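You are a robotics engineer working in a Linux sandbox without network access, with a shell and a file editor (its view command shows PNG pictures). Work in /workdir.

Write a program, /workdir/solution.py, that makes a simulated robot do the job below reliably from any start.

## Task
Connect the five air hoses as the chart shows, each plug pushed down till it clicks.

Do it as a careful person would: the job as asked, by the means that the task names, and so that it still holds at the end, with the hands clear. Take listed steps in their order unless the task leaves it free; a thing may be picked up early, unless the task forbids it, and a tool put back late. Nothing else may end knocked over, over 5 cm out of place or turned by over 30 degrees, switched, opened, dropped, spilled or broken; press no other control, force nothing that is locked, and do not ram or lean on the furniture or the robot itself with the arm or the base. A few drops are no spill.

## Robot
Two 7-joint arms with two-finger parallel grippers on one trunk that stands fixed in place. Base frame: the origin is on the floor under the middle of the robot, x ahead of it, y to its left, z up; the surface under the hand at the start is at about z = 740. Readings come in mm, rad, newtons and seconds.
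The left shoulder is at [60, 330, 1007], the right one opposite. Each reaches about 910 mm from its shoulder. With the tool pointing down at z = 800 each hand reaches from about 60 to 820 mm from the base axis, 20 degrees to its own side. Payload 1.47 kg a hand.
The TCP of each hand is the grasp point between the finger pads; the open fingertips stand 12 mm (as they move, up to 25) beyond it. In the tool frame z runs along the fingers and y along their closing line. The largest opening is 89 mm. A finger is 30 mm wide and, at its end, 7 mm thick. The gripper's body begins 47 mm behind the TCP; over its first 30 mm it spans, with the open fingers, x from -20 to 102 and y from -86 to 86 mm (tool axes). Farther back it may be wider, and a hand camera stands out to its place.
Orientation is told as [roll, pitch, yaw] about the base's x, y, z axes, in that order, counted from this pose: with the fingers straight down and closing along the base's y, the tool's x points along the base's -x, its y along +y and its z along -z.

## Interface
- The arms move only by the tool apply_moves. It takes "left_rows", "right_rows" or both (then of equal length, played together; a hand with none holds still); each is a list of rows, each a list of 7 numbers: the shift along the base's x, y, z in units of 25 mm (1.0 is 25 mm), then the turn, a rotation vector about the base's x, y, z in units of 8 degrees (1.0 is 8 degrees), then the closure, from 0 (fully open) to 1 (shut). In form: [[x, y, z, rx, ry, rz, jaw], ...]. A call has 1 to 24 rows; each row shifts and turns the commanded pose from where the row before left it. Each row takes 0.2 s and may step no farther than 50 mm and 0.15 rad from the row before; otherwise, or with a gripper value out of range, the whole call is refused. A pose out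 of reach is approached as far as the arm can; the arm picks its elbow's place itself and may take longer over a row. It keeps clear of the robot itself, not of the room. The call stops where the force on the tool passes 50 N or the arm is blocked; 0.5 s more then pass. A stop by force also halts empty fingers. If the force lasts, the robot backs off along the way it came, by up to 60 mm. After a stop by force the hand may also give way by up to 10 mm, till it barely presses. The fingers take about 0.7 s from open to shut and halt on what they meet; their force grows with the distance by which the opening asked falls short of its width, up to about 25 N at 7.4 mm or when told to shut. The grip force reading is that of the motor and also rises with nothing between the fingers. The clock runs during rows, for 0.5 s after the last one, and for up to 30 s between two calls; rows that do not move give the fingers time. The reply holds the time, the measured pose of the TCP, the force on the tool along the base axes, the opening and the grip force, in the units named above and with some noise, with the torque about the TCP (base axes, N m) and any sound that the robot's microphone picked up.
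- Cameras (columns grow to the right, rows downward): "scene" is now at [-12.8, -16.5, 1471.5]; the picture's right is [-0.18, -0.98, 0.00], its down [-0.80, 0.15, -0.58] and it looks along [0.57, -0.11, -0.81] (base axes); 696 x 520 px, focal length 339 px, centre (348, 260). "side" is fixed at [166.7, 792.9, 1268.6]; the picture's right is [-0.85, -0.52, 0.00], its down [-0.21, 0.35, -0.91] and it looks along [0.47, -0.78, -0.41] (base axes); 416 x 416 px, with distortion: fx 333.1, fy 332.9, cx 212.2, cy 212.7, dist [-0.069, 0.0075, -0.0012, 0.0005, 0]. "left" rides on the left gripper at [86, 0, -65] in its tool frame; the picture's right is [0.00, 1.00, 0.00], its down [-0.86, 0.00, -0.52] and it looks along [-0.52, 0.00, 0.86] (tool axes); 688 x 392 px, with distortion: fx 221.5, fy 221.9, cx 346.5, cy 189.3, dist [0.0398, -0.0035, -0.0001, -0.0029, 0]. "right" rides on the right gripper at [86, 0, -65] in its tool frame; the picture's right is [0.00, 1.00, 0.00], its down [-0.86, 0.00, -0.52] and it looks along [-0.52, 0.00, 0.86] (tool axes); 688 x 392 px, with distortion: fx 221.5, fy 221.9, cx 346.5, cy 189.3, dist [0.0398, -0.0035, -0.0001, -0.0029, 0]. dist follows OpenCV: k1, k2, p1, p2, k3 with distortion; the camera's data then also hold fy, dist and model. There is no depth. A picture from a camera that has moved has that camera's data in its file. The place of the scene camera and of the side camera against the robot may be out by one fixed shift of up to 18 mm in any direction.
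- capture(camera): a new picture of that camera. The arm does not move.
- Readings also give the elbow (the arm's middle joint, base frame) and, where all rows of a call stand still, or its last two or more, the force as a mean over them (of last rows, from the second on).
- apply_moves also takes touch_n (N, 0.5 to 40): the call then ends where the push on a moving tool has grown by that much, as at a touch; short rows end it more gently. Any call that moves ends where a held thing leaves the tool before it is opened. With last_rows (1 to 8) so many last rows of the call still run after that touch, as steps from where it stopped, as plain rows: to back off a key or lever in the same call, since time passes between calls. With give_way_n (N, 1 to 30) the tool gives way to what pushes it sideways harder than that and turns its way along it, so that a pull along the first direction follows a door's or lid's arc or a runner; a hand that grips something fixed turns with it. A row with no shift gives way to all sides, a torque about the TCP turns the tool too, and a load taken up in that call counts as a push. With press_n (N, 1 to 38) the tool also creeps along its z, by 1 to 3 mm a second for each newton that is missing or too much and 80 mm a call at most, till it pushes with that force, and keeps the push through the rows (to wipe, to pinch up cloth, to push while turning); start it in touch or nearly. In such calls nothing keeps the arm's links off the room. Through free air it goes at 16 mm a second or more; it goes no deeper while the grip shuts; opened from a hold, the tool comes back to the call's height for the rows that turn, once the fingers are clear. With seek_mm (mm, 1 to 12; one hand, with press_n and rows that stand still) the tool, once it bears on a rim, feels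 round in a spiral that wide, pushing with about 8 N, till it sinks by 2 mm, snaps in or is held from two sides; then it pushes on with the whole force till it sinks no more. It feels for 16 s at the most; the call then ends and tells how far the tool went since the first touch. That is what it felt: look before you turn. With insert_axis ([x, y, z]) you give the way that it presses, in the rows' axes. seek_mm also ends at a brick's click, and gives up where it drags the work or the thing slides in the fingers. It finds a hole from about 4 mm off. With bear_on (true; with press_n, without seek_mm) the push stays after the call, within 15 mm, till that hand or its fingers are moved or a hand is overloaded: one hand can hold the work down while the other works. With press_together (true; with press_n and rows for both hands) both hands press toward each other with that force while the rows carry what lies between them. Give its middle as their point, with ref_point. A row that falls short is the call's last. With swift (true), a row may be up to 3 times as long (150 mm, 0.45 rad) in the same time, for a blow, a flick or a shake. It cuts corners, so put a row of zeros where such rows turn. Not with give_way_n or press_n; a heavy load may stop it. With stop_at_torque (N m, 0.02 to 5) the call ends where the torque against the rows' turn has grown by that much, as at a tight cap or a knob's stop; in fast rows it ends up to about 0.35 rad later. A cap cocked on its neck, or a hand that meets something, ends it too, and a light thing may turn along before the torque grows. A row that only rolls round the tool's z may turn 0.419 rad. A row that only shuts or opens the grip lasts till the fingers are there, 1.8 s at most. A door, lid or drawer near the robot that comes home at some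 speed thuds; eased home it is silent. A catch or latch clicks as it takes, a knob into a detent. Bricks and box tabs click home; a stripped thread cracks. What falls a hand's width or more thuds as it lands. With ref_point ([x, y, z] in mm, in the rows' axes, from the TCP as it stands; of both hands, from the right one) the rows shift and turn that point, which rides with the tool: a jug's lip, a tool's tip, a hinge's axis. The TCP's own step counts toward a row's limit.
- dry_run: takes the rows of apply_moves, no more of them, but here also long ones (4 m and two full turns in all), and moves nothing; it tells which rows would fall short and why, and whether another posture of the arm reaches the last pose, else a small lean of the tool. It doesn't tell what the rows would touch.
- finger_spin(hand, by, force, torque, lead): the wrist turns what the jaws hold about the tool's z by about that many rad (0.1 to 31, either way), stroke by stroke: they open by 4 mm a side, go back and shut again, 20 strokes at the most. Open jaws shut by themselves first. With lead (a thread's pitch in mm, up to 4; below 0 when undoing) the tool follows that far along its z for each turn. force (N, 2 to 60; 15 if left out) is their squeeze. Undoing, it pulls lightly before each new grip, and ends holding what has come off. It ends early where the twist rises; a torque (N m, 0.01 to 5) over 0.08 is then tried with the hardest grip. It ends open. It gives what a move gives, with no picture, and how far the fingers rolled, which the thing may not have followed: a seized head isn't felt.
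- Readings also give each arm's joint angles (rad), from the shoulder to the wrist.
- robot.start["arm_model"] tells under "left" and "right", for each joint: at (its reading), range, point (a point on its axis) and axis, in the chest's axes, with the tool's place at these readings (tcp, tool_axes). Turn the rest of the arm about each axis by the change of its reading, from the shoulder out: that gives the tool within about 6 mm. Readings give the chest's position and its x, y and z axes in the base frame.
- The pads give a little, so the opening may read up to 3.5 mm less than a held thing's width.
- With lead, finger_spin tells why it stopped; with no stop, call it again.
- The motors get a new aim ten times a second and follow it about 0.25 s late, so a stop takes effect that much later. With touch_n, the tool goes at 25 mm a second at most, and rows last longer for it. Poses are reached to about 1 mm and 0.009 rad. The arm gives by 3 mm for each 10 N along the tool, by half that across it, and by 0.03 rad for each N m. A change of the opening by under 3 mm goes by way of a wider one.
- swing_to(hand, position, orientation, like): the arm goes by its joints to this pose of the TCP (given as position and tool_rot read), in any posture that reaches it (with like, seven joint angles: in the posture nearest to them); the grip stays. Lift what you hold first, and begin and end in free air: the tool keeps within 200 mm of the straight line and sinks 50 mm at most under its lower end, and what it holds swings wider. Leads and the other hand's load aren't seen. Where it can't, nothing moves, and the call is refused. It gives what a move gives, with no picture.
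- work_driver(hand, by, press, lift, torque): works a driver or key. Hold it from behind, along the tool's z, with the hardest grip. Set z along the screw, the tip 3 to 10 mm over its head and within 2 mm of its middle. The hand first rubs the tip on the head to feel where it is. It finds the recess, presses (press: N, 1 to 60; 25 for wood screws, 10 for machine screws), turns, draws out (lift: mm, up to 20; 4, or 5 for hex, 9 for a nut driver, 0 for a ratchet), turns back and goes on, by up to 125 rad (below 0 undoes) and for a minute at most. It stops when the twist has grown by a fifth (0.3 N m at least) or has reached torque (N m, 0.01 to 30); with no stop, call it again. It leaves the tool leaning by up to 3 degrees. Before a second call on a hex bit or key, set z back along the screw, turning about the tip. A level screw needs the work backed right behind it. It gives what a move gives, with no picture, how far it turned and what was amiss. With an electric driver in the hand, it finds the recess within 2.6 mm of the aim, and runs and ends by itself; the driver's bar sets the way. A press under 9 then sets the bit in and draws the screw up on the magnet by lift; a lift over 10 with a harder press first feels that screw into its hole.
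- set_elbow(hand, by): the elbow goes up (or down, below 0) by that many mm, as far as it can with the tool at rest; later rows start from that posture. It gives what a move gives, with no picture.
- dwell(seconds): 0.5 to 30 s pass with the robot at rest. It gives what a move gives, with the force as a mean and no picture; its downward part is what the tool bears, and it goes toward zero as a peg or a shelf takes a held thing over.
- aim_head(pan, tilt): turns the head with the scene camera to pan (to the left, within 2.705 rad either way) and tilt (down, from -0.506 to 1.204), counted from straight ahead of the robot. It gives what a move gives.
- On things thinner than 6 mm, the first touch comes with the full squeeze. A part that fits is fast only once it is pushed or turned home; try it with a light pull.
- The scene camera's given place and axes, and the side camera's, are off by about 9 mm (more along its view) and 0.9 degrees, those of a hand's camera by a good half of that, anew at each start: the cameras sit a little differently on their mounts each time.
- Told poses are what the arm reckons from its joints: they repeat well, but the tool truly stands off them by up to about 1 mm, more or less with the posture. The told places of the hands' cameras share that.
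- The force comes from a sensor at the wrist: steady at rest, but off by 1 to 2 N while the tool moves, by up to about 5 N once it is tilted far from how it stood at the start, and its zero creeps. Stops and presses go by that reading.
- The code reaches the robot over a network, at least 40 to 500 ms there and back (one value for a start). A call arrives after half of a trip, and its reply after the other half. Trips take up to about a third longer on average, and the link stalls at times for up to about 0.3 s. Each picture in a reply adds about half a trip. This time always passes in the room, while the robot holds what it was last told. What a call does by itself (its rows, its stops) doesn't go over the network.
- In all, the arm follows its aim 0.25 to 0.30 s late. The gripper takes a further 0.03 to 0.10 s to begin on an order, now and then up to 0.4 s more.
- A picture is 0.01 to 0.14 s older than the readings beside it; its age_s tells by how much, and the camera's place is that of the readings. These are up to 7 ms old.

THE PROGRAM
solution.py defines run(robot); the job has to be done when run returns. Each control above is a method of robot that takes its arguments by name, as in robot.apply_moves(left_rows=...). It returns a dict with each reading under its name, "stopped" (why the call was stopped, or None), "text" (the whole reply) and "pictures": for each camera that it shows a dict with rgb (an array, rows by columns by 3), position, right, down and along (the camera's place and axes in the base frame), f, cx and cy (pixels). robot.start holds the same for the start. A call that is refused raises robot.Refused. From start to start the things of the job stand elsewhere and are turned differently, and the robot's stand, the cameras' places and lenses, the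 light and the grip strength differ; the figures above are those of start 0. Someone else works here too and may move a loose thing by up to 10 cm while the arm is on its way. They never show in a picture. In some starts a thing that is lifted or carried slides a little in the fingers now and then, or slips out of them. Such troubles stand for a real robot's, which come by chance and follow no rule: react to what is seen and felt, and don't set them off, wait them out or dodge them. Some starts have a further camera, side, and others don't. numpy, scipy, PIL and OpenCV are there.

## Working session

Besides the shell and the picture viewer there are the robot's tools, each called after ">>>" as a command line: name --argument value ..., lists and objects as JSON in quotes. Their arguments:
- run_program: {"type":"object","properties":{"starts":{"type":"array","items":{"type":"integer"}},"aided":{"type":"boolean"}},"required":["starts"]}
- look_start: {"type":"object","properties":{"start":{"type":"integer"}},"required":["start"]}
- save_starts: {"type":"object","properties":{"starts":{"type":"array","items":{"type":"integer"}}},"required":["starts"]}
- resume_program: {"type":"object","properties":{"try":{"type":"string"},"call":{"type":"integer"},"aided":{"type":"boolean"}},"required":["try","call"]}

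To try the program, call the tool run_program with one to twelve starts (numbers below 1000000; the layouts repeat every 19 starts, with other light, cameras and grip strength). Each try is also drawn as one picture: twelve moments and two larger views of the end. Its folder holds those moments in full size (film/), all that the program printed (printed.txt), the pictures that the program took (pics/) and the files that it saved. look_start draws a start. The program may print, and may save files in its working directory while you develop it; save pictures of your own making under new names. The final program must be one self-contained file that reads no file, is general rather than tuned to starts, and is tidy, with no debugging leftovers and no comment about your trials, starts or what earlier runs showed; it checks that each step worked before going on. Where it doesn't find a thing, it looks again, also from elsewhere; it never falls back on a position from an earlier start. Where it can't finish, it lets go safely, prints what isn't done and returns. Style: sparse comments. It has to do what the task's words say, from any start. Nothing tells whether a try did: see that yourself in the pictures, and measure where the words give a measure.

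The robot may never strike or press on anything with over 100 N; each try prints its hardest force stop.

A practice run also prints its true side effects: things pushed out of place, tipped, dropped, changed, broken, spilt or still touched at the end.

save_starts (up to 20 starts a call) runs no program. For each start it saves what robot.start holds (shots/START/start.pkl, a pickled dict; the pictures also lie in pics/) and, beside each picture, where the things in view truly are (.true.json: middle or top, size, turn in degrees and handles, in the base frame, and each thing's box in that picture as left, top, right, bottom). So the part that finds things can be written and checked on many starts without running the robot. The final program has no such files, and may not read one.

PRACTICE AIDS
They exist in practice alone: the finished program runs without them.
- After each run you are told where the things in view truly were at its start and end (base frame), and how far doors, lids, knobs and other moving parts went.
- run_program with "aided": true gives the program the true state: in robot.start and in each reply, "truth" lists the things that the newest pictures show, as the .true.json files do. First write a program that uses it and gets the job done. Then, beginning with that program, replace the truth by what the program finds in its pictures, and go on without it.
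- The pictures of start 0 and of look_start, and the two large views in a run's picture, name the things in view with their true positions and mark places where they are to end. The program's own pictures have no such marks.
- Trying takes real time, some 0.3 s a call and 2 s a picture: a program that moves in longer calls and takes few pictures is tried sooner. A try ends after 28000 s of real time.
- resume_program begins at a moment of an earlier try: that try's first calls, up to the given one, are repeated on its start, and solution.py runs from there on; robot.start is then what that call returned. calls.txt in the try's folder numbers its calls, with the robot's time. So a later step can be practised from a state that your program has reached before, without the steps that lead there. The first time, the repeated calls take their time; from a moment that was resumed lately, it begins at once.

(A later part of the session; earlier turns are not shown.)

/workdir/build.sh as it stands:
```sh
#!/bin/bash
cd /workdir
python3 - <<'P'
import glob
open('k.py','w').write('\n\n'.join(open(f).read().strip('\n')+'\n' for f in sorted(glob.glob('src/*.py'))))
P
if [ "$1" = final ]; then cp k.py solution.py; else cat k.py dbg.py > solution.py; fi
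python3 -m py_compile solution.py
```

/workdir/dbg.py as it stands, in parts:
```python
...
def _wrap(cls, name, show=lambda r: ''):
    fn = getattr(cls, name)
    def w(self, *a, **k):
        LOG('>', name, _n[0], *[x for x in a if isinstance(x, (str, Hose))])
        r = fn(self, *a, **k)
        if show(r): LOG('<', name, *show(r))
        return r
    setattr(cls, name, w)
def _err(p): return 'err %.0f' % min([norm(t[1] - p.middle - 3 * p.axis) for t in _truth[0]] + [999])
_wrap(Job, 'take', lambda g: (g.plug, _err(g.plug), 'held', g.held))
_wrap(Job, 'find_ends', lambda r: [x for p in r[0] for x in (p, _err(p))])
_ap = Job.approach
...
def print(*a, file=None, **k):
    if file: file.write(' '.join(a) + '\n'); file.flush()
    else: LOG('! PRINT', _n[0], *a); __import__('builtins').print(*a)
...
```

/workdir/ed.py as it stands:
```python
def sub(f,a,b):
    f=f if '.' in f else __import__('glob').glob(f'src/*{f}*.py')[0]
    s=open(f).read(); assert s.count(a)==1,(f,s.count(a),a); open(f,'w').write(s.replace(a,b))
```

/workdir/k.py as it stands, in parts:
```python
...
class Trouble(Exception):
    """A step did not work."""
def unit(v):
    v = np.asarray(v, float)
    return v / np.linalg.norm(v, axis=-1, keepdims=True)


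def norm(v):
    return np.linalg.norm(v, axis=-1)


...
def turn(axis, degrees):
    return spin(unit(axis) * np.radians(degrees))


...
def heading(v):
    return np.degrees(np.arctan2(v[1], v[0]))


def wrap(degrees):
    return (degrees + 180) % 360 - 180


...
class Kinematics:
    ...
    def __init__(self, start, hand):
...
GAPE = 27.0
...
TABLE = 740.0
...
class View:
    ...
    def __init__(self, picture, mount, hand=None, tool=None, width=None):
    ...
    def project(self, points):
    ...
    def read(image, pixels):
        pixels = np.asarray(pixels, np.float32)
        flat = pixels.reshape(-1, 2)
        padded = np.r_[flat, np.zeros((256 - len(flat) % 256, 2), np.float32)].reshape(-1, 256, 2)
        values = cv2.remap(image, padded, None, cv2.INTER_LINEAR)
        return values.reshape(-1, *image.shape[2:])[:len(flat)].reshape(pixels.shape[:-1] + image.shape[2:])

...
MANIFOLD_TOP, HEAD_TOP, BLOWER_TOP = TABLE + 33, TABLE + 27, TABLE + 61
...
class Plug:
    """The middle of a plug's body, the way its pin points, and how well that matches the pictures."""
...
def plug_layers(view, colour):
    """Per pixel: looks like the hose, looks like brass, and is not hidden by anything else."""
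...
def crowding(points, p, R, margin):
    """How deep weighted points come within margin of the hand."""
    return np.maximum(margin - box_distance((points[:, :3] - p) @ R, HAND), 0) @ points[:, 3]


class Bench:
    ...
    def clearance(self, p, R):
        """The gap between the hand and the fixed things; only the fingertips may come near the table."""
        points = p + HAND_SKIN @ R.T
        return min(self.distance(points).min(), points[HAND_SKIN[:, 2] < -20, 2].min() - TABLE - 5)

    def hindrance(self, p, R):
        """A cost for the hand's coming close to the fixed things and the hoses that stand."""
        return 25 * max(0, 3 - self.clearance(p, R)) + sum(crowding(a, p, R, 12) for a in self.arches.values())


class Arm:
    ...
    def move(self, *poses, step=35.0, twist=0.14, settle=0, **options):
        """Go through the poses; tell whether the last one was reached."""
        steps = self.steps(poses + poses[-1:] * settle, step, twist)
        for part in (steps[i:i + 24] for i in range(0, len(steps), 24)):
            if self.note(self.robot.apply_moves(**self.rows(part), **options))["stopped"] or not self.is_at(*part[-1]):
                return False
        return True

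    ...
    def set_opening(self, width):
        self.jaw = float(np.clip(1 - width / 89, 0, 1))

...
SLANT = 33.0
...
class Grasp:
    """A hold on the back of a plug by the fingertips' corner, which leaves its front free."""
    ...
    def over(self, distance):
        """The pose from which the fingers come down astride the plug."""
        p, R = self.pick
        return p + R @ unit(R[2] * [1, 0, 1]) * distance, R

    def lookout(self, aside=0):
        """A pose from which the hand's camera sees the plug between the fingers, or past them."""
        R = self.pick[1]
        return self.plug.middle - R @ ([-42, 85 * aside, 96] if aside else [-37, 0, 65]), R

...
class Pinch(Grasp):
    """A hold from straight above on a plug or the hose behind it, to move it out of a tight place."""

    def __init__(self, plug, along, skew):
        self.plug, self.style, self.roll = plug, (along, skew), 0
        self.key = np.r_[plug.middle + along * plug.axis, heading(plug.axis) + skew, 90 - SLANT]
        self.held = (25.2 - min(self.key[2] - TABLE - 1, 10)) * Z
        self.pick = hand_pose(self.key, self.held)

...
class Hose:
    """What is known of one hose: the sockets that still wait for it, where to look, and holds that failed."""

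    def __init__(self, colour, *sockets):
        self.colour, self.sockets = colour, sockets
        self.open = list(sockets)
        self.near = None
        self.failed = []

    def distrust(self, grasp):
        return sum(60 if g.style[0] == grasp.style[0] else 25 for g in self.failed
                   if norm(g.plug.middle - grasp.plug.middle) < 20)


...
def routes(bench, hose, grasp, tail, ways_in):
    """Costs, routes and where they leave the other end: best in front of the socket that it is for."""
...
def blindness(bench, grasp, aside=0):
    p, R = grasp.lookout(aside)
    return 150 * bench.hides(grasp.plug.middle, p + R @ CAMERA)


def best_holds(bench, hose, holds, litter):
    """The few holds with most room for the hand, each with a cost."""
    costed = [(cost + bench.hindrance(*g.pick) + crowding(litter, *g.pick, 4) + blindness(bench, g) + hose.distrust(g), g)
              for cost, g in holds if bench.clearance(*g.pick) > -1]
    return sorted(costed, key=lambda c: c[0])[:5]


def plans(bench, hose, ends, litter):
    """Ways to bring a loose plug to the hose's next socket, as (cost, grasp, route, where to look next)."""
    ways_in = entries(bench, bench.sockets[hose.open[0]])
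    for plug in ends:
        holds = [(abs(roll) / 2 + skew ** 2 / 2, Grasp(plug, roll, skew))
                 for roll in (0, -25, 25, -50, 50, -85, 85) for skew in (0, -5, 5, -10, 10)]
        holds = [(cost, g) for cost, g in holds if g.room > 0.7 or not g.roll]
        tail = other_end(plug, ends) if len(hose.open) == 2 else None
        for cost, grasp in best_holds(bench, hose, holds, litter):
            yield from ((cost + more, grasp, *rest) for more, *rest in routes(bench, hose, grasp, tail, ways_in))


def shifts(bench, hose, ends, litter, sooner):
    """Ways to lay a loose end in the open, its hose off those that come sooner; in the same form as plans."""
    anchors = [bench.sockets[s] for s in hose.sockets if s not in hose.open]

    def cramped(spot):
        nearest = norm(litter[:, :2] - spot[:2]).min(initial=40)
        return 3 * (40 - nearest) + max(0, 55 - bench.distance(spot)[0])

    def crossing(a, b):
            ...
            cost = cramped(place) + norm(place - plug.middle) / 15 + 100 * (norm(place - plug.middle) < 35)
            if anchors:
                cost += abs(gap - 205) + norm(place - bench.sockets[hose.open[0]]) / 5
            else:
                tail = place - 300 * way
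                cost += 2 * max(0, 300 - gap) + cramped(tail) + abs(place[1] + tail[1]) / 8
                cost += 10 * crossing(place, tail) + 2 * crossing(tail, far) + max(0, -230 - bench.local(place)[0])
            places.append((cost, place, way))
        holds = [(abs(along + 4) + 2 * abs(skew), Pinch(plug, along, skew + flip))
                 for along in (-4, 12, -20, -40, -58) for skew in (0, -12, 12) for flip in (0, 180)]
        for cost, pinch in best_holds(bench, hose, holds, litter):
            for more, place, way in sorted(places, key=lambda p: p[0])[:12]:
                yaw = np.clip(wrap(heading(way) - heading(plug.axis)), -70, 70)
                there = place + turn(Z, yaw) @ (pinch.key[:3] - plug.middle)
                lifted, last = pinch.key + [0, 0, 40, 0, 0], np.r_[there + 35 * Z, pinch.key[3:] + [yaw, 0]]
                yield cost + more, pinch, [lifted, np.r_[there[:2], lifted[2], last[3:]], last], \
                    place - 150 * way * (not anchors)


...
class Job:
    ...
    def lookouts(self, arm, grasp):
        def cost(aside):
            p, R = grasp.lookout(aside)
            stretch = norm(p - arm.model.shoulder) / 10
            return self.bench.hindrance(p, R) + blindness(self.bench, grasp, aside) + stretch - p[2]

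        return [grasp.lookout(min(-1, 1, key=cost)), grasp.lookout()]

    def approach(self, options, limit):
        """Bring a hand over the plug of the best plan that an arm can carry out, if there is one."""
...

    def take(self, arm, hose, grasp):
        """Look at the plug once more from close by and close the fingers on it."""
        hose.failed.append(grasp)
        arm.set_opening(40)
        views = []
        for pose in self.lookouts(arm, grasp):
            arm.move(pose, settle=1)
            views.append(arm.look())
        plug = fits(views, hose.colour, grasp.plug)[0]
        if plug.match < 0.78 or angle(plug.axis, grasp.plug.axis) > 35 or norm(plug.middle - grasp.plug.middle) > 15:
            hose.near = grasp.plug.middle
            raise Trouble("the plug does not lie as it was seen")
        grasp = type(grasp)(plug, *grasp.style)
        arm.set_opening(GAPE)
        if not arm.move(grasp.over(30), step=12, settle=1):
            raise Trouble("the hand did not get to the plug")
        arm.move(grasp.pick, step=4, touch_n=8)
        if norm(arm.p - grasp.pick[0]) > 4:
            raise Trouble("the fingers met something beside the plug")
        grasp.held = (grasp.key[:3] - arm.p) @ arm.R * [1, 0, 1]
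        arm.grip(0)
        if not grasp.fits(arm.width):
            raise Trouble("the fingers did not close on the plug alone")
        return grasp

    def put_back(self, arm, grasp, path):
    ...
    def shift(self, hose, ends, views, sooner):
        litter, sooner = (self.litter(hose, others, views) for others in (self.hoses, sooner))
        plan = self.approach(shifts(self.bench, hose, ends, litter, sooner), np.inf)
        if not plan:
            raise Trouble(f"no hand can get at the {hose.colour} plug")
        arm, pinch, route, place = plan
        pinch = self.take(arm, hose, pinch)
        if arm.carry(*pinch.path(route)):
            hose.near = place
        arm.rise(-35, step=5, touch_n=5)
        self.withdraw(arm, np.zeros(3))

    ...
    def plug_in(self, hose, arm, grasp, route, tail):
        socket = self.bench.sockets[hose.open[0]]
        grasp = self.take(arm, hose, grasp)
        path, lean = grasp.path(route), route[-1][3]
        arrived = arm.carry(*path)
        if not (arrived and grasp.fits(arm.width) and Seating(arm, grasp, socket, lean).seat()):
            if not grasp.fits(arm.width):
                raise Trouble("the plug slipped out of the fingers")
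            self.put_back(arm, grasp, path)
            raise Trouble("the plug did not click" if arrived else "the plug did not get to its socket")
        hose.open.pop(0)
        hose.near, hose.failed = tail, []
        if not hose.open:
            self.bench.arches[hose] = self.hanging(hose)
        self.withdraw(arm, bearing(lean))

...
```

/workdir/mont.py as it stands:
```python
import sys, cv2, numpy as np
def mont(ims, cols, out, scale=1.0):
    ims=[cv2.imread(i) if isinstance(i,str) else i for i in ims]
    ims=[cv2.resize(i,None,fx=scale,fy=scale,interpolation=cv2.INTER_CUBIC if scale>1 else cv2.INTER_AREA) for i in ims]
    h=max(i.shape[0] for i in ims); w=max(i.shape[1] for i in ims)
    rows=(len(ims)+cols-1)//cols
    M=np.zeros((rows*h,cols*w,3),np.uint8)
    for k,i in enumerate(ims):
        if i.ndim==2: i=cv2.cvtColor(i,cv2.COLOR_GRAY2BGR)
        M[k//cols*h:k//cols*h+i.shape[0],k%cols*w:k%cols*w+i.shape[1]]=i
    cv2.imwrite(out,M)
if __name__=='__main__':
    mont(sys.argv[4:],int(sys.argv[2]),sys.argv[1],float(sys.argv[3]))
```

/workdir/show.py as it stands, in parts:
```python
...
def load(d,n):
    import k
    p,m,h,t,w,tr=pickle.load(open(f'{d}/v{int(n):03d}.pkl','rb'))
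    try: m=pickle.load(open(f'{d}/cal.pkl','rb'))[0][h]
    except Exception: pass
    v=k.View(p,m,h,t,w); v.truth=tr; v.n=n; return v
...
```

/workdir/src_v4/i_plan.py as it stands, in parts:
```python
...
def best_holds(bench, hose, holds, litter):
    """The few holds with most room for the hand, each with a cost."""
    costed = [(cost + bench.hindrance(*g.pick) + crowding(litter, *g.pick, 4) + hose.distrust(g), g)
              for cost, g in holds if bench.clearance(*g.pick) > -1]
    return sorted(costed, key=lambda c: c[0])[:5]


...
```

```bash
cd /workdir && cat src/h_arm.py src/i_seat.py; cat ed.py base.py
```

```text
class Arm:
    """One arm's moves and readings; both arms share the latest reply through state."""

    def __init__(self, robot, hand, state):
        self.robot, self.hand, self.state = robot, hand, state
        self.side = SIDE[hand]
        self.model = Kinematics(robot.start, hand)
        self.mount = np.zeros(6)
        self.jaw = 0.0
        self.heard = {"snap": 0, "pop": 0}

    def reading(self, name):
        return np.array(self.state[f"{self.hand}_{name}"], float)

    @property
    def p(self):
        return self.reading("position")

    @property
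    def R(self):
        return Rotation.from_euler("xyz", self.reading("tool_rot")).as_matrix() @ DOWN

    @property
    def q(self):
        return self.reading("joint angles")

    @property
    def width(self):
        return float(self.reading("grip_width"))

    def note(self, reply):
        self.state.update(reply)
        for sound in self.heard:
            self.heard[sound] += sound in str(reply.get("heard"))
        return reply

    def is_at(self, p, R):
        return norm(self.p - p) < 5 and norm(between(self.R, R)) < 0.06

    def steps(self, poses, step, twist):
        steps, (p0, R0) = [], (self.p, self.R)
        for p, R in poses:
            shift, rotation = p - p0, between(R0, R)
            n = int(max(1, np.ceil(norm(shift) / step), np.ceil(norm(rotation) / twist)))
            steps += [(p0 + t * shift, spin(t * rotation) @ R0) for t in np.linspace(0, 1, n + 1)[1:]]
            p0, R0 = p, R
        return steps

    def rows(self, steps):
        return {self.hand + "_rows": [np.r_[(p - p0) / 25, np.degrees(between(R0, R)) / 8, self.jaw].tolist()
                                      for (p0, R0), (p, R) in zip([(self.p, self.R)] + steps, steps)]}

    def move(self, *poses, step=35.0, twist=0.14, settle=0, **options):
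        """Go through the poses; tell whether the last one was reached."""
        steps = self.steps(poses + poses[-1:] * settle, step, twist)
        for part in (steps[i:i + 24] for i in range(0, len(steps), 24)):
            if self.note(self.robot.apply_moves(**self.rows(part), **options))["stopped"] or not self.is_at(*part[-1]):
                return False
        return True

    def carry(self, *poses):
        """Move with a hose, stopping before a snag could pull a seated plug out."""
        return self.move(*poses, step=28, touch_n=9)

    def rise(self, by, **options):
        return self.move((self.p + by * Z, self.R), **options)

    def stay(self, rows=1, **options):
        return self.note(self.robot.apply_moves(**{self.hand + "_rows": [[0] * 6 + [self.jaw]] * rows}, **options))

    def set_opening(self, width):
        self.jaw = float(np.clip(1 - width / 89, 0, 1))

    def grip(self, width):
        self.set_opening(width)
        self.stay()

    def swing(self, p, R, q):
        orientation = Rotation.from_matrix(R @ DOWN.T).as_euler("xyz")
        return self.note(self.robot.swing_to(hand=self.hand, position=p.tolist(),
                                             orientation=orientation.tolist(), like=q.tolist()))

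    def can_follow(self, poses):
        some = poses[::-1][::(len(poses) + 23) // 24][::-1]
        try:
            return "fall short" not in self.robot.dry_run(**self.rows(some))["text"]
        except self.robot.Refused:
            return False

    def go(self, p, R, q=None):
        """Bring the empty hand to a pose in free air, in the posture q if one is given."""
        if q is None and self.can_follow([(p, R)]) and self.move((p, R), step=45, settle=1):
            return True
        for posture in sorted(self.model.postures(p, R), key=lambda c: norm(c - self.q)) if q is None else [q]:
            try:
                self.swing(p, R, posture)
            except self.robot.Refused:
                continue
            if self.is_at(p, R):
                return True
        return False

    def look(self):
        picture = self.robot.capture(camera=self.hand)["pictures"][self.hand]
        return View(picture, self.mount, self.hand, (self.p, self.R), self.width)


CAMERA = np.array([86.0, 0.0, -65.0])


def viewpoint(target, R, distance, slant=22.0):
    """The pose from which the hand's camera sees target, slant degrees off the fingers' direction."""
    return target - R @ (CAMERA + distance * turn(Y, -slant) @ Z), R
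class Seating:
    """Brings a held plug home. Heights are those of its middle over the socket: 25 on the rim, 12 when home."""

    def __init__(self, arm, grasp, socket, lean):
        self.arm, self.grasp, self.socket, self.lean = arm, grasp, socket, lean
        arm.move(self.pose(32), step=8, settle=3)
        self.unloaded, self.snaps, self.aim = arm.reading("wrist_force"), arm.heard["snap"], arm.p

    def pose(self, height):
        return hand_pose(upright(self.socket, height, self.lean), self.grasp.held)

    @property
    def height(self):
        return (self.arm.p + self.arm.R @ self.grasp.held - self.socket)[2]

    @property
    def force(self):
        return self.arm.reading("wrist_force") - self.unloaded

    @property
    def clicked(self):
        return self.arm.heard["snap"] > self.snaps

    def nudge(self, by):
        """Shift the arm's aim, which under load lies well beyond where the hand is."""
        self.arm.move((self.arm.p + by, self.pose(0)[1]), step=2, settle=1)
        self.aim = self.arm.p if self.arm.state["stopped"] else self.aim + by

    def enter(self):
        """Lower the pin into the hole; where it lands on the rim, feel round for the hole."""
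        self.arm.move(self.pose(18), step=2, touch_n=5)
        for seek in (4, 7):
            if self.height > 21 and not self.clicked:
                self.arm.stay(3, press_n=8, seek_mm=seek, insert_axis=[0, 0, -1])
        self.aim = self.arm.p
        return self.height < 23

    def push(self):
        """Push in short steps, each aimed anew since the arm yields; a plug that leans jams, so rock it."""
        for rock in [0.5] * 6 + [4] * 4 + [0.5, -3, -3, -3, -3, 0.5, 4, 7, 7, 7]:
            if self.clicked or norm(self.force) > 30 or self.height < 7.5:
                break
            off = self.pose(0)[0] + rock * bearing(self.lean) - self.arm.p
            strain = self.force - np.clip(self.force, -5, 5)
            self.nudge(np.r_[(1.2 * off + 0.7 * strain)[:2], np.clip(self.force[2] - 21, -3, 3)])
        self.nudge(0.85 * (self.arm.p - self.aim))

    def seat(self):
        if self.enter():
            self.push()
        return self.clicked
def sub(f,a,b):
    f=f if '.' in f else __import__('glob').glob(f'src/*{f}*.py')[0]
    s=open(f).read(); assert s.count(a)==1,(f,s.count(a),a); open(f,'w').write(s.replace(a,b))
import numpy as np, cv2, pickle, time
from scipy.spatial.transform import Rotation as Rot
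R0 = np.diag([-1.0, 1.0, -1.0])
def unit(v):
    v=np.asarray(v,float); return v/np.linalg.norm(v)
def rot(axis,deg): return Rot.from_rotvec(unit(axis)*np.radians(deg)).as_matrix()
X,Y,Z=np.eye(3)
class Bot:
    def __init__(s,robot):
        s.r=robot; s.last=robot.start; s.jaw={h:1-robot.start[h+'_grip_width']/89 if robot.start[h+'_grip_force']<3 else 1.0 for h in('left','right')}; s.n=0
        s.jaw={h:float(np.clip(v,0,1)) for h,v in s.jaw.items()}
    def pose(s,h):
        return np.array(s.last[h+'_position'],float), Rot.from_euler('xyz',s.last[h+'_tool_rot']).as_matrix()@R0
    def rows(s,h,p,R,step=30,turn=0.13,jaw=None):
        p0,Ra=s.pose(h)
        if R is None: R=Ra
        d=np.asarray(p)-p0; w=Rot.from_matrix(R@Ra.T).as_rotvec()
        n=int(max(1,np.ceil(np.linalg.norm(d)/step),np.ceil(np.linalg.norm(w)/turn)))
        if jaw is not None: s.jaw[h]=jaw
        return [[*map(float,d/n/25),*map(float,np.degrees(w)/n/8),s.jaw[h]]]*n
    def move(s,h,p,R=None,step=30,turn=0.13,jaw=None,**kw):
        rows=s.rows(h,p,R,step,turn,jaw)
        for i in range(0,len(rows),24):
            s.last=s.r.apply_moves(**{h+'_rows':rows[i:i+24]},**kw)
            if s.last['stopped']: print('STOP',s.last['stopped']); break
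        print(h,'t',s.last['clock'],'to',np.round(p,1),'at',s.last[h+'_position'],s.last[h+'_tool_rot'],'F',s.last[h+'_wrist_force'],'w',s.last[h+'_grip_width'],list(s.last['pictures']))
        return s.last
    def grip(s,h,j,n=1):
        s.jaw[h]=j
        s.last=s.r.apply_moves(**{h+'_rows':[[0,0,0,0,0,0,j]]*n})
        print(h,'grip',j,s.last[h+'_grip_width'],s.last[h+'_grip_force'],s.last[h+'_wrist_force'],s.last[h+'_position'],s.last['stopped'])
    def shot(s,c,name=None):
        r=s.r.capture(camera=c)
        if name: pickle.dump(r,open(name+'.pkl','wb'))
        return r
def frame(z,x):
    z=unit(z); x=unit(x-z*(x@z)); return np.c_[x,np.cross(z,x),z]
def plugs(r,c):
    return [t for t in r['truth'] if t['name']==c+' hose plug'] if isinstance(r['truth'],list) else [t for t in r['truth']['things'] if t['name']==c+' hose plug']
PHI=np.radians(33)
A_T=np.array([np.sin(PHI),0,np.cos(PHI)]); N_T=np.array([np.cos(PHI),0,-np.sin(PHI)])
CORNER=np.array([-15,0,25.])
# plug middle in tool frame
MID_T=N_T*(CORNER@N_T+7)+A_T*20.5
def pp(r,c): print('   TRUTH',[(t['centre'],t.get('yaw'),t.get('tilt')) for t in plugs(r,c)])
def tx(r): print('   TXT',[l for l in r['text'].split('\n') if not l.startswith(('left_','chest','head','right_elbow','right_joint','right joints','clock'))])
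```

```bash
cd /workdir && python3 tails.py 9 11 20
```

```text
(no output)
```

View /workdir/v/a.png

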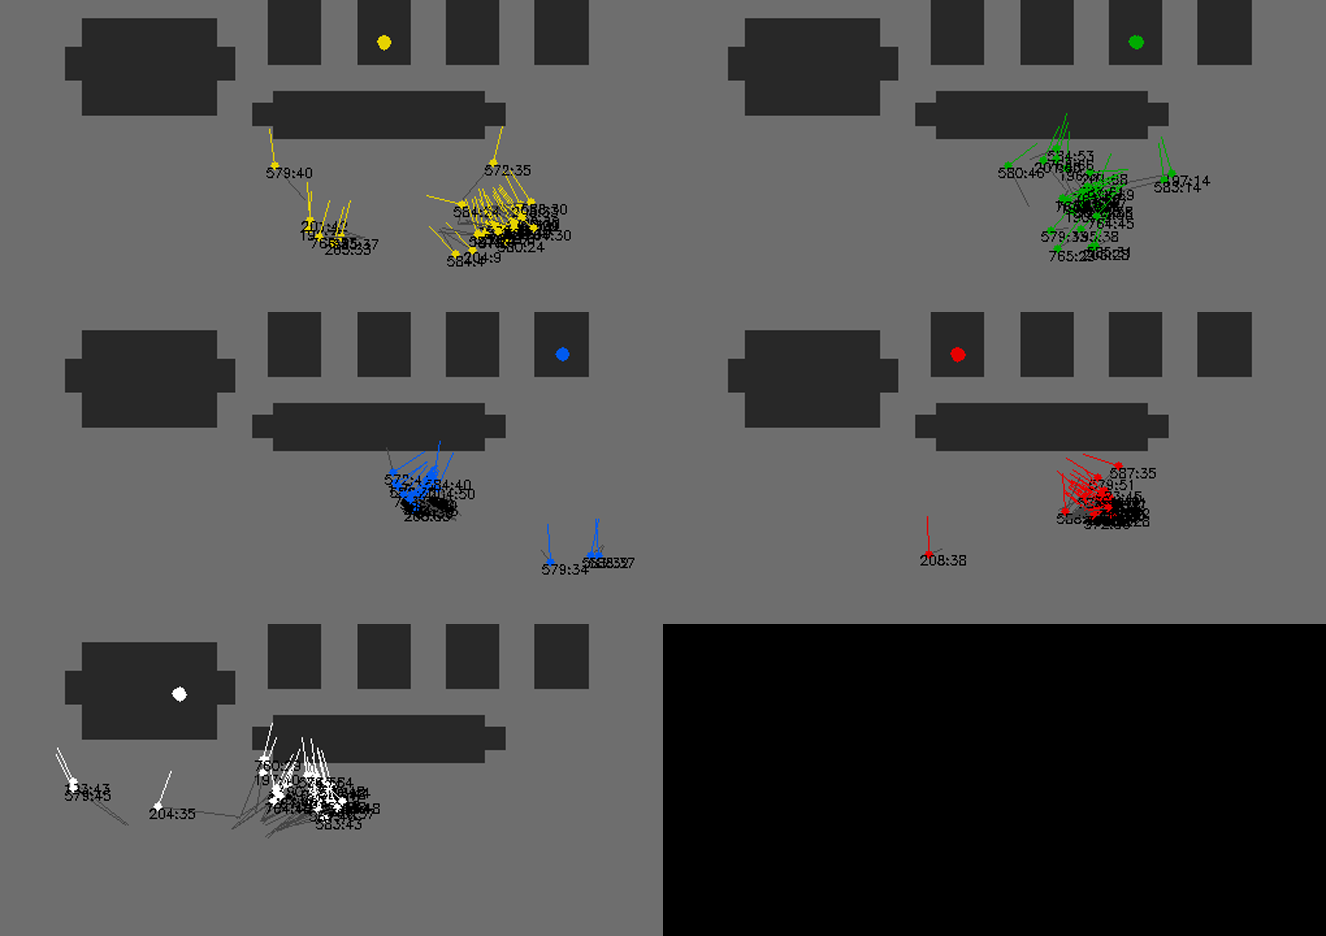

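```bash
cd /workdir && cat > tails2.py <<'E'
import re,sys,glob,numpy as np,k
from ast import literal_eval as E
out=[]
for d in [d for r in sys.argv[1:] for d in sorted(glob.glob(f'runs/{int(r):03d}_*'))]:
    n=int(d.split('start')[1]); plan=None; col=None; fresh=False
    for l in open(d+'/log.txt'):
        if l.startswith('> find_ends'): m=re.search(r'\d+ (\w+)(\[.*\])',l); col=m[1]; two=len(E(m[2]))==2
        if l.startswith('PLAN') and 'Grasp' in l and two: plan=(col,np.array(E(re.search(r'Plug\((\[.*?\])',l)[1])),np.array(E(re.search(r'\[\[.*\]\]',l)[0])),np.array(E(l.split('tail ')[1]))); fresh=True
        if l.startswith('< find_ends') and not two and fresh and plan[0]==col:
            fresh=False; m=re.search(r'Plug\((\[.*?\]) way (\S+) dip (\S+)',l); p=np.array(E(m[1])); s=plan[2][-1]
            f=lambda q:(int(k.wrap(k.heading(q-s[:3])-s[3])),int(k.norm((q-s[:3])[:2])))
            out.append((col,s[3]%360,f(plan[3]),f(p),n))
import itertools
for c,g in itertools.groupby(sorted(out),key=lambda o:o[:2]):
    print(c[0],c[1],' '.join(f'{a[0]}/{a[1]}>{b[0]}/{b[1]}' for _,_,a,b,n in g))
E
python3 tails2.py 9 11 20
```

```text
blue 140 51/208>48/217 52/209>50/217
blue 170 -51/211>-44/220
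blue 180 -52/210>-52/224
blue 200 -57/210>-71/224 -57/210>-66/221 -57/210>-66/226 -56/209>-65/220 -56/209>-65/225 -56/210>-65/222 -56/210>-63/229 -56/211>-68/226 -56/211>-66/224 -55/209>-64/221 -55/210>-66/224 -55/210>-65/224 -55/210>-64/224 -55/210>-63/219 -55/211>-63/220 -54/210>-65/217 -53/209>-64/221 -52/202>-62/194 -52/203>-65/190 -52/209>-64/215 -52/210>-63/226 -52/211>-66/223
blue 240 -65/210>-63/221
green 190 -52/168>-46/142
green 240 -93/211>-106/192 -85/173>-97/159 -84/174>-84/184 -84/175>-84/185 -82/169>-76/172 -82/177>-94/151 -81/170>-78/182 -80/170>-45/144 -80/171>-78/163 -80/179>-80/192 -80/179>-78/176 -79/210>-84/219 -78/172>-79/170 -78/172>-78/170 -77/172>-79/177 -77/174>-74/162 -76/174>-88/153 -76/176>-73/183 -75/173>-48/150 -75/176>-82/183 -75/176>-72/189 -75/211>-80/236 -75/211>-76/208 -74/177>-74/180 -73/178>-79/147 -66/209>-72/223 -66/210>-71/223
red 160 52/204>60/220 52/204>69/198 52/209>62/228 52/210>60/225 52/210>62/226 52/211>59/226 53/198>62/204 53/210>60/223 54/209>61/225 54/209>63/226 54/209>65/222 54/210>63/235 55/210>66/222 55/210>74/210 55/211>64/229 56/209>64/219 56/209>64/225 56/210>62/223 56/210>63/230 57/209>65/230 57/210>62/226 57/210>64/218 57/211>64/219 57/211>66/215
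red 170 54/184>44/202
red 180 51/209>46/213
red 230 -54/210>-57/216
white 150 51/155>71/153 51/155>76/146 51/156>71/152 51/156>74/154 55/146>80/150 55/146>81/111 56/146>19/122
white 160 51/179>71/181 52/149>66/120 52/160>77/161 52/160>77/186 52/161>75/186 52/162>64/148 52/180>73/178 53/159>78/184 53/166>79/172 53/167>73/187 53/179>69/193 55/179>71/187 56/178>69/203 56/178>78/191 56/180>74/206 58/179>74/202 58/179>76/206 60/180>74/194
white 210 -53/148>-79/150 -52/150>-80/149
yellow 140 55/209>66/229 56/209>58/238 56/210>63/241 57/210>65/230
yellow 150 52/209>55/193 52/209>61/228 52/210>59/224 54/211>61/238 54/211>62/234 55/190>72/174 55/210>57/228 58/210>63/236 58/211>64/241 59/210>61/248
yellow 160 51/209>56/234 52/210>55/239 53/209>62/230 53/210>57/237 53/210>57/240 53/210>58/236 53/210>60/229 53/211>58/255 54/209>58/239
yellow 210 -57/186>-71/174
yellow 230 -60/210>-71/215 -60/211>-68/219 -56/209>-72/204 -56/209>-64/220 -56/210>-62/215
```

```bash
cd /workdir && cp -r src src_v5 && cat > e1.py <<'E'
from ed import sub
sub('i_plan','return min(itertools.permutations(hoses), key=total)','return list(min(itertools.permutations(hoses), key=total))')
sub('i_plan','''    tails, shoved = np.full(len(routes), complex(*tail[:2])), 0
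''','''    tails, shoved = np.full(len(routes), complex(*tail[:2])), 0
    raised = routes[:, -1, 2] - HEAD_TOP - 45
    aside = 52 + 0.65 * raised
''')
sub('i_plan','[295, 255, 210]) - 0.9 * (routes[:, -1, 2] - HEAD_TOP - 45)','[295, 255, 210]) - 0.9 * raised')
sub('i_plan','% 360, 52, 308)','% 360, aside, 360 - aside)')
sub('f_plug','''def lies_over(''','''def course(views, colour, plug):
    """Points 12 mm apart from a plug's pin on along its hose, traced in the pictures."""
    lines, scores = plug.middle + np.outer(range(20, -29, -12), plug.axis)[None], np.zeros(1)
    bends = 0.2 * np.array(list(itertools.product((-1, 0, 1), repeat=3)))
    for _ in range(9):
        ends = lines[:, -1:] + 12 * unit((lines[:, -1:] - lines[:, -2:-1]) / 12 + bends)
        seen = [v.read(plug_layers(v, colour), v.project(ends)) for v in views]
        gains = sum((s[..., 0] - 0.5) * s[..., 2] for s in seen) - norm(bends) - (ends[..., 2] < TABLE)
        scores = (scores[:, None] + gains).ravel()
        best = np.argsort(-scores)[:600]
        lines, scores = np.hstack([lines[best // len(bends)], ends.reshape(-1, 1, 3)[best]]), scores[best]
    return lines[0]


def lies_over(''')
E
python3 e1.py && ./build.sh && cat show.py mont.py && sed -n 1,25p t13.py
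```

```text
import sys,glob,pickle
from mont import *
def RUN(n): return sorted(glob.glob(f'runs/{n}'))[-1]
def load(d,n):
    import k
    p,m,h,t,w,tr=pickle.load(open(f'{d}/v{int(n):03d}.pkl','rb'))
    try: m=pickle.load(open(f'{d}/cal.pkl','rb'))[0][h]
    except Exception: pass
    v=k.View(p,m,h,t,w); v.truth=tr; v.n=n; return v
def img(v,gain=1.0):
    i=np.clip(v.rgb*gain,0,255).astype(np.uint8)[::-1,::-1,::-1].copy(); cv2.putText(i,str(v.n),(5,385),0,0.7,(255,0,255),2); return i
if __name__=='__main__':
    d=RUN(sys.argv[1]); mont([img(load(d,n),1.15) for n in sys.argv[4:]],int(sys.argv[2]),'v/a.png',float(sys.argv[3]))
import sys, cv2, numpy as np
def mont(ims, cols, out, scale=1.0):
    ims=[cv2.imread(i) if isinstance(i,str) else i for i in ims]
    ims=[cv2.resize(i,None,fx=scale,fy=scale,interpolation=cv2.INTER_CUBIC if scale>1 else cv2.INTER_AREA) for i in ims]
    h=max(i.shape[0] for i in ims); w=max(i.shape[1] for i in ims)
    rows=(len(ims)+cols-1)//cols
    M=np.zeros((rows*h,cols*w,3),np.uint8)
    for k,i in enumerate(ims):
        if i.ndim==2: i=cv2.cvtColor(i,cv2.COLOR_GRAY2BGR)
        M[k//cols*h:k//cols*h+i.shape[0],k%cols*w:k%cols*w+i.shape[1]]=i
    cv2.imwrite(out,M)
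if __name__=='__main__':
    mont(sys.argv[4:],int(sys.argv[2]),sys.argv[1],float(sys.argv[3]))
import sys,re,k
from show import *
from scipy import ndimage
def gaps(view,colour,grid,zone):
    pieces,count=ndimage.label(view.at(colour,grid)*zone>0.45,np.ones((3,3)))
    large=np.flatnonzero(np.bincount(pieces.ravel())>100)[1:]
    return sum((ndimage.distance_transform_edt(pieces!=i)<11 for i in large),0*zone)>1
ims=[]
for d in sorted(glob.glob(f'runs/{sys.argv[1]}*')):
    L=open(d+'/log.txt').read(); ns=re.findall(r'(\d+) LOOK',L[:L.index('CAL')]); ns=ns[7:9]+ns[14:16]
    b=k.Bench(pickle.load(open(d+'/cal.pkl','rb'))[1]); vs=[load(d,n) for n in ns]
    grid=k.level_grid(b.world(-150,0,0),165,480,746,1.5); zone=(b.local(grid)[...,0]<15)&(b.distance(grid).reshape(grid.shape[:2])>6)
    out=[]
    for lo in k.COLOURS:
        G=[gaps(v,lo,grid,zone*v.at('clear',grid)) for v in vs]
        for up in k.COLOURS:
            w=[int((g*v.at(up,grid)).sum()) for g,v in zip(G,vs)]
            if up!=lo and max(w)>2: out.append(f'{up[0]}>{lo[0]}{w}'.replace(' ',''))
    print(d[14:],*out)
    v=sum(v.read(v.rgb,v.project(grid))*(v.at('clear',grid)/k.norm(grid-v.eye)**8)[...,None] for v in vs)/(sum(v.at('clear',grid)/k.norm(grid-v.eye)**8 for v in vs)[...,None]+1e-40)
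    i=np.clip(v*1.15,0,255).astype(np.uint8)[::-1,::-1,::-1].copy(); cv2.putText(i,d[14:],(5,190),0,0.7,(255,0,255),2); ims.append(i)
mont(ims,2,'v/a.png',1)
```

```bash
cd /workdir && cat > t15.py <<'E'
import sys,re,k,time
from show import *
from ast import literal_eval as E
def cases(d):
    looks=[]
    for l in open(d+'/log.txt'):
        if l.startswith('> find_ends'): m=re.search(r'\d+ (\w+)(\[.*\])',l); col=m[1]; op=E(m[2]); looks=[]
        if 'LOOK' in l: looks.append(int(l.split()[0]))
        if l.startswith('< find_ends'):
            m=re.search(r'Plug\((\[.*?\]) way (\S+) dip (\S+)',l); ax=k.turn(k.Z,float(m[2]))@k.turn(k.Y,float(m[3]))@k.X
            yield col,op,looks[-3:],k.Plug(np.array(E(m[1]))-3*ax,ax)
if __name__=='__main__':
  ims=[]
  for d in ('020_start760','020_start764','020_start765','011_start584'):
    d='runs/'+d; seen=set()
    for col,op,looks,plug in cases(d):
        if len(op)==2 or (col in seen and '584' not in d) or len(ims)>=48: continue
        if col!='white' and '76' in d and '760' not in d: continue
        seen.add(col); vs=[load(d,n) for n in looks]; t=time.time(); c=k.course(vs,col,plug); t=time.time()-t
        print(d[-3:],col,looks,(c[:,2]-740).astype(int),f'{t:.2f}')
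        nx=min(int(f[-7:-4]) for f in glob.glob(d+'/v*.pkl') if int(f[-7:-4])>looks[-1])
        for v in (vs[0],load(d,nx)):
            px=v.project(c); i=cv2.resize(np.clip(v.rgb*1.15,0,255).astype(np.uint8)[...,::-1],None,fx=2,fy=2)
            for p in px: cv2.circle(i,tuple((2*p+.5).astype(int).tolist()),2,(255,0,255),-1)
            s=int(max(np.ptp(px,axis=0).max()*2+30,160)); ims.append(cv2.resize(cv2.getRectSubPix(i,(s,s),tuple((px.min(0)+px.max(0)).tolist())),(160,160),interpolation=cv2.INTER_AREA)[::-1,::-1])
  mont(ims,8,'v/a.png',1)
E
python3 t15.py
```

```text
760 yellow [83, 86] [ 6 12 18 24 30 37 44 52 60 67 75 83 90 98] 0.21
760 green [133, 136] [  5  16  26  37  47  58  67  76  84  94 104 113 123 132] 0.19
760 blue [186, 189] [ 5 12 18 24 30 36 43 50 57 63 69 76 82 88] 0.18
760 red [235, 238] [  5  13  20  27  35  42  51  59  68  77  85  93 100 107] 0.18
760 white [292, 295] [ 5 11 17 23 29 34 40 46 52 58 61 63 64 65] 0.18
764 white [297, 300] [  5  14  23  32  41  49  56  65  75  85  94 104 114 124] 0.18
765 white [294, 297] [  6  16  25  35  45  55  64  74  84  93 102 110 118 126] 0.18
584 yellow [82, 85] [ 7  8  9 10 10 11 12 16 22 29 36 44 51 58] 0.17
584 yellow [101, 104] [ 6  8 10 13 15 19 27 34 41 48 55 63 70 77] 0.17
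584 yellow [118, 121] [ 6  8 10 12 14 16 20 25 31 37 42 48 54 59] 0.17
584 yellow [137, 140] [ 8  8  8  8  8 10 15 20 24 32 40 47 55 63] 0.17
584 yellow [156, 159] [ 4  8 12 16 20 26 33 40 46 53 61 70 79 88] 0.18
584 yellow [177, 180] [ 6  8 10 11 13 17 21 24 28 35 41 49 56 64] 0.18
584 yellow [193, 196] [ 7  7  8  8  8  8  8 11 16 23 30 38 46 54] 0.18
584 green [235, 238] [  6  15  25  34  44  53  62  70  80  90 100 111 122 133] 0.17
584 green [254, 257] [  5   9  13  18  22  30  39  47  56  65  74  83  92 101] 0.18
584 green [271, 274] [ 5  8 11 15 18 23 31 40 48 55 63 71 79 86] 0.19
584 green [305, 308] [ 6  8 10 12 14 20 28 36 43 50 57 64 70 77] 0.17
584 green [339, 342] [ 5  8 11 14 17 23 30 37 45 52 60 68 77 85] 0.17
584 blue [466, 469] [  5  13  21  29  36  44  52  59  67  76  84  93 101 110] 0.17
584 red [515, 518] [  6  13  20  27  34  43  51  60  68  77  84  91  97 104] 0.17
584 white [574, 577] [  6  16  26  36  46  56  65  73  83  93 103 113 123 132] 0.17
584 white [593, 596] [  7  15  24  33  42  52  61  71  81  90  99 108 117 126] 0.17
584 yellow [687, 690] [ 5 10 15 20 25 29 37 44 51 59 66 73 81 88] 0.17
```

View /workdir/v/a.png

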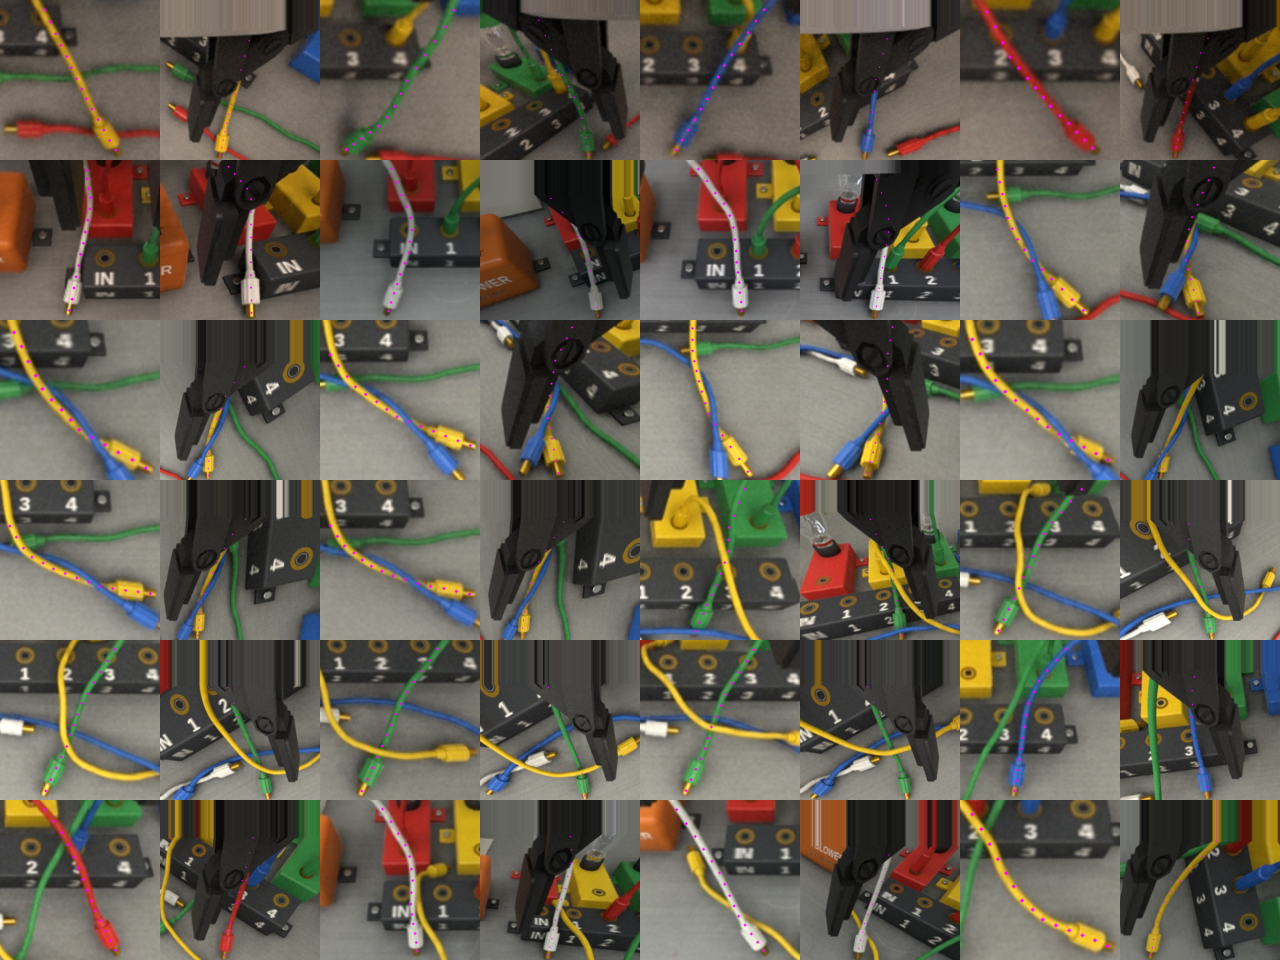

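```bash
cd /workdir && cat > e2.py <<'E'
from ed import sub
sub('i_plan','''    def __init__(self, plug, along, skew):
        self.plug, self.style, self.roll = plug, (along, skew), 0
        self.key = np.r_[plug.middle + along * plug.axis, heading(plug.axis) + skew, 90 - SLANT]
''','''    def __init__(self, plug, line, spot, skew):
        self.plug, self.style, self.roll = plug, (spot, skew), 0
        self.key = np.r_[line[spot], heading(line[spot] - line[spot + 1]) + skew, 90 - SLANT]
''')
sub('i_plan','''        return sum(60 if g.style[0] == grasp.style[0] else 25 for g in self.failed
                   if norm(g.plug.middle - grasp.plug.middle) < 20)''','''        return sum(60 if g.style[0] == grasp.style[0] else 25 for g in self.tried
                   if type(g) is type(grasp) and norm(g.plug.middle - grasp.plug.middle) < 20)''')
sub('i_plan','self.failed = []','self.tried = []')
sub('i_plan','and holds that failed.','and the holds tried.')
sub('i_plan','''    costed = [(cost + bench.hindrance(*g.pick) + crowding(litter, *g.pick, 4) + blindness(bench, g) + hose.distrust(g), g)
              for cost, g in holds if bench.clearance(*g.pick) > -1]
    return sorted(costed, key=lambda c: c[0])[:5]''','''    costed = [(cost + bench.hindrance(*g.pick) + crowding(litter, *g.pick, 4) + hose.distrust(g), g)
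              for cost, g in holds if bench.clearance(*g.pick) > -1]
    return sorted(costed, key=lambda c: c[0])''')
sub('i_plan','''"""The few holds with most room for the hand, each with a cost."""''','''"""The holds that leave room for the hand, each with a cost, the cheapest first."""''')
sub('i_plan','holds = [(cost, g) for cost, g in holds if g.room','holds = [(cost + blindness(bench, g), g) for cost, g in holds if g.room')
sub('i_plan','for cost, grasp in best_holds(bench, hose, holds, litter):','for cost, grasp in best_holds(bench, hose, holds, litter)[:5]:')
sub('i_plan','def shifts(bench, hose, ends, litter, sooner):','def shifts(bench, hose, ends, lines, litter, sooner):')
sub('i_plan','''    for plug in ends:
        far, places''','''    for plug, line in zip(ends, lines):
        far, places''')
sub('i_plan','''        holds = [(abs(along + 4) + 2 * abs(skew), Pinch(plug, along, skew + flip))
                 for along in (-4, 12, -20, -40, -58) for skew in (0, -12, 12) for flip in (0, 180)]
        for cost, pinch in best_holds(bench, hose, holds, litter):''','''        holds = [(10 * abs(spot - 2) + 2 * abs(skew), Pinch(plug, line, spot, skew + flip))
                 for spot in (0, 1, 2, 3, 5, 6, 8, 10, 12) for skew in (0, -12, 12) for flip in (0, 180)]
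        for cost, pinch in best_holds(bench, hose, holds, litter)[:10]:
            offset = pinch.key[:3] - plug.middle
            lifted = pinch.key + [0, 0, 40 + 0.2 * norm(offset), 0, 0]''')
sub('i_plan','''                there = place + turn(Z, yaw) @ (pinch.key[:3] - plug.middle)
                lifted, last = pinch.key + [0, 0, 40, 0, 0], np.r_[there + 35 * Z, pinch.key[3:] + [yaw, 0]]
                yield cost + more, pinch, [lifted, np.r_[there[:2], lifted[2], last[3:]], last], \\
                    place - 150 * way * (not anchors)''','''                last = np.r_[place + turn(Z, yaw) @ offset + 35 * Z, pinch.key[3:] + [yaw, 0]]
                route = [lifted, np.r_[last[:2], lifted[2], last[3:]], last]
                yield cost + more, pinch, route, place - 150 * way * (not anchors)''')
sub('j_job','''        return [grasp.lookout(min(-1, 1, key=cost)), grasp.lookout()]''','''        return [] if isinstance(grasp, Pinch) else [grasp.lookout(min(-1, 1, key=cost)), grasp.lookout()]''')
sub('j_job','''    def take(self, arm, hose, grasp):
        """Look at the plug once more from close by and close the fingers on it."""
        hose.failed.append(grasp)
        arm.set_opening(40)''','''    def look_closer(self, arm, hose, grasp):
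        """The same hold on the plug as it is seen from close by."""
        arm.set_opening(40)''')
sub('j_job','''        grasp = type(grasp)(plug, *grasp.style)
        arm.set_opening(GAPE)''','''        return Grasp(plug, *grasp.style)

    def take(self, arm, grasp):
        arm.set_opening(GAPE)''')
sub('j_job','''            raise Trouble("the fingers did not close on the plug alone")
        return grasp
''','''            raise Trouble("the fingers did not close on the plug alone")
''')
sub('j_job','''        plan = self.approach(shifts(self.bench, hose, ends, litter, sooner), np.inf)''','''        lines = [course(views, hose.colour, plug) for plug in ends]
        plan = self.approach(shifts(self.bench, hose, ends, lines, litter, sooner), np.inf)''')
sub('j_job','''        pinch = self.take(arm, hose, pinch)
''','''        hose.tried.append(pinch)
        arm.set_opening(GAPE)
        arm.move(pinch.over(70), step=25)
        self.take(arm, pinch)
''')
sub('j_job','''        grasp = self.take(arm, hose, grasp)
''','''        hose.tried.append(grasp)
        grasp = self.look_closer(arm, hose, grasp)
        self.take(arm, grasp)
''')
sub('j_job','hose.near, hose.failed = tail, []','hose.near, hose.tried = tail, []')
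sub('dbg.py',"_wrap(Job, 'take', lambda g: (g.plug, _err(g.plug), 'held', g.held))","_wrap(Job, 'look_closer', lambda g: (g.plug,))")
sub('dbg.py',"[x for p in r[0] for x in (p, _err(p))]","r[0]")
E
python3 e2.py && sed -i 's/\^> take/^> look_c/' S && ./build.sh && python3 -m pyflakes k.py; cat t14.py | head -30
```

```text
# offline: clearing plans on recorded survey views
import sys,re,k,time
from show import *
from lay import layout
np.set_printoptions(precision=0,suppress=True)
class Rb:
    class Refused(Exception): pass
k.Arm.go=lambda s,*a: True; k.Arm.can_follow=lambda s,p: True
ims=[]
for name,top in (('011_start579','blue'),('011_start580','green'),('011_start584','blue'),('011_start588','white'),('009_start193','red'),('011_start585','yellow')):
    d='runs/'+name; n=int(name[9:])%19
    L=open(d+'/log.txt').read(); ns=re.findall(r'(\d+) LOOK',L[:L.index('CAL')]); ns=ns[7:9]+ns[14:16]; vs=[load(d,x) for x in ns]
    rb=Rb(); rb.start=pickle.load(open(f'shots/{n}/start.pkl','rb')); J=k.Job(rb); b=J.bench=k.Bench(pickle.load(open(d+'/cal.pkl','rb'))[1])
    J.hoses=tuple(k.Hose(c,c,s) for c,s in zip(['yellow','green','blue','red'],'4132'))+(k.Hose('white','blower','IN'),)
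    if top=='red': J.hoses=J.hoses[2:]
    h=next(x for x in J.hoses if x.colour==top); E=layout(n)[1][top]; h.near=(E[0].middle+E[1].middle)/2
    t=time.time(); soon=J.hoses[:J.hoses.index(h)] or J.hoses[1:]
    S=list(k.shifts(b,h,E,J.litter(h,J.hoses,vs),J.litter(h,soon,vs))); arm,g,r,near=J.approach(S,1e9)
    print(name,arm.hand,g.style,min(s[0] for s in S).round(),next(s[0] for s in S if s[2] is r).round(),r[-1],round(time.time()-t,1))
    grid=k.level_grid(b.world(-150,0,0),165,600,746,2)
    W=[(v.at('clear',grid)/k.norm(grid-v.eye)**8)[...,None] for v in vs]
    v=sum(v.read(v.rgb,v.project(grid))*w for v,w in zip(vs,W))/(sum(W)+1e-40)
    i=np.clip(v*1.15,0,255).astype(np.uint8)[::-1,::-1,::-1].copy(); px=lambda p:(int((grid[-1,-1,1]-p[1])/2),int((grid[-1,-1,0]-p[0])/2))
    cv2.line(i,px(r[-1]),px(2*near-r[-1][:3]),(255,0,255),2); cv2.arrowedLine(i,px(g.key),px(r[-1]),(0,0,0),1); ims.append(i)
mont(ims,2,'v/a.png',1)
python3.13: No module named pyflakes
```

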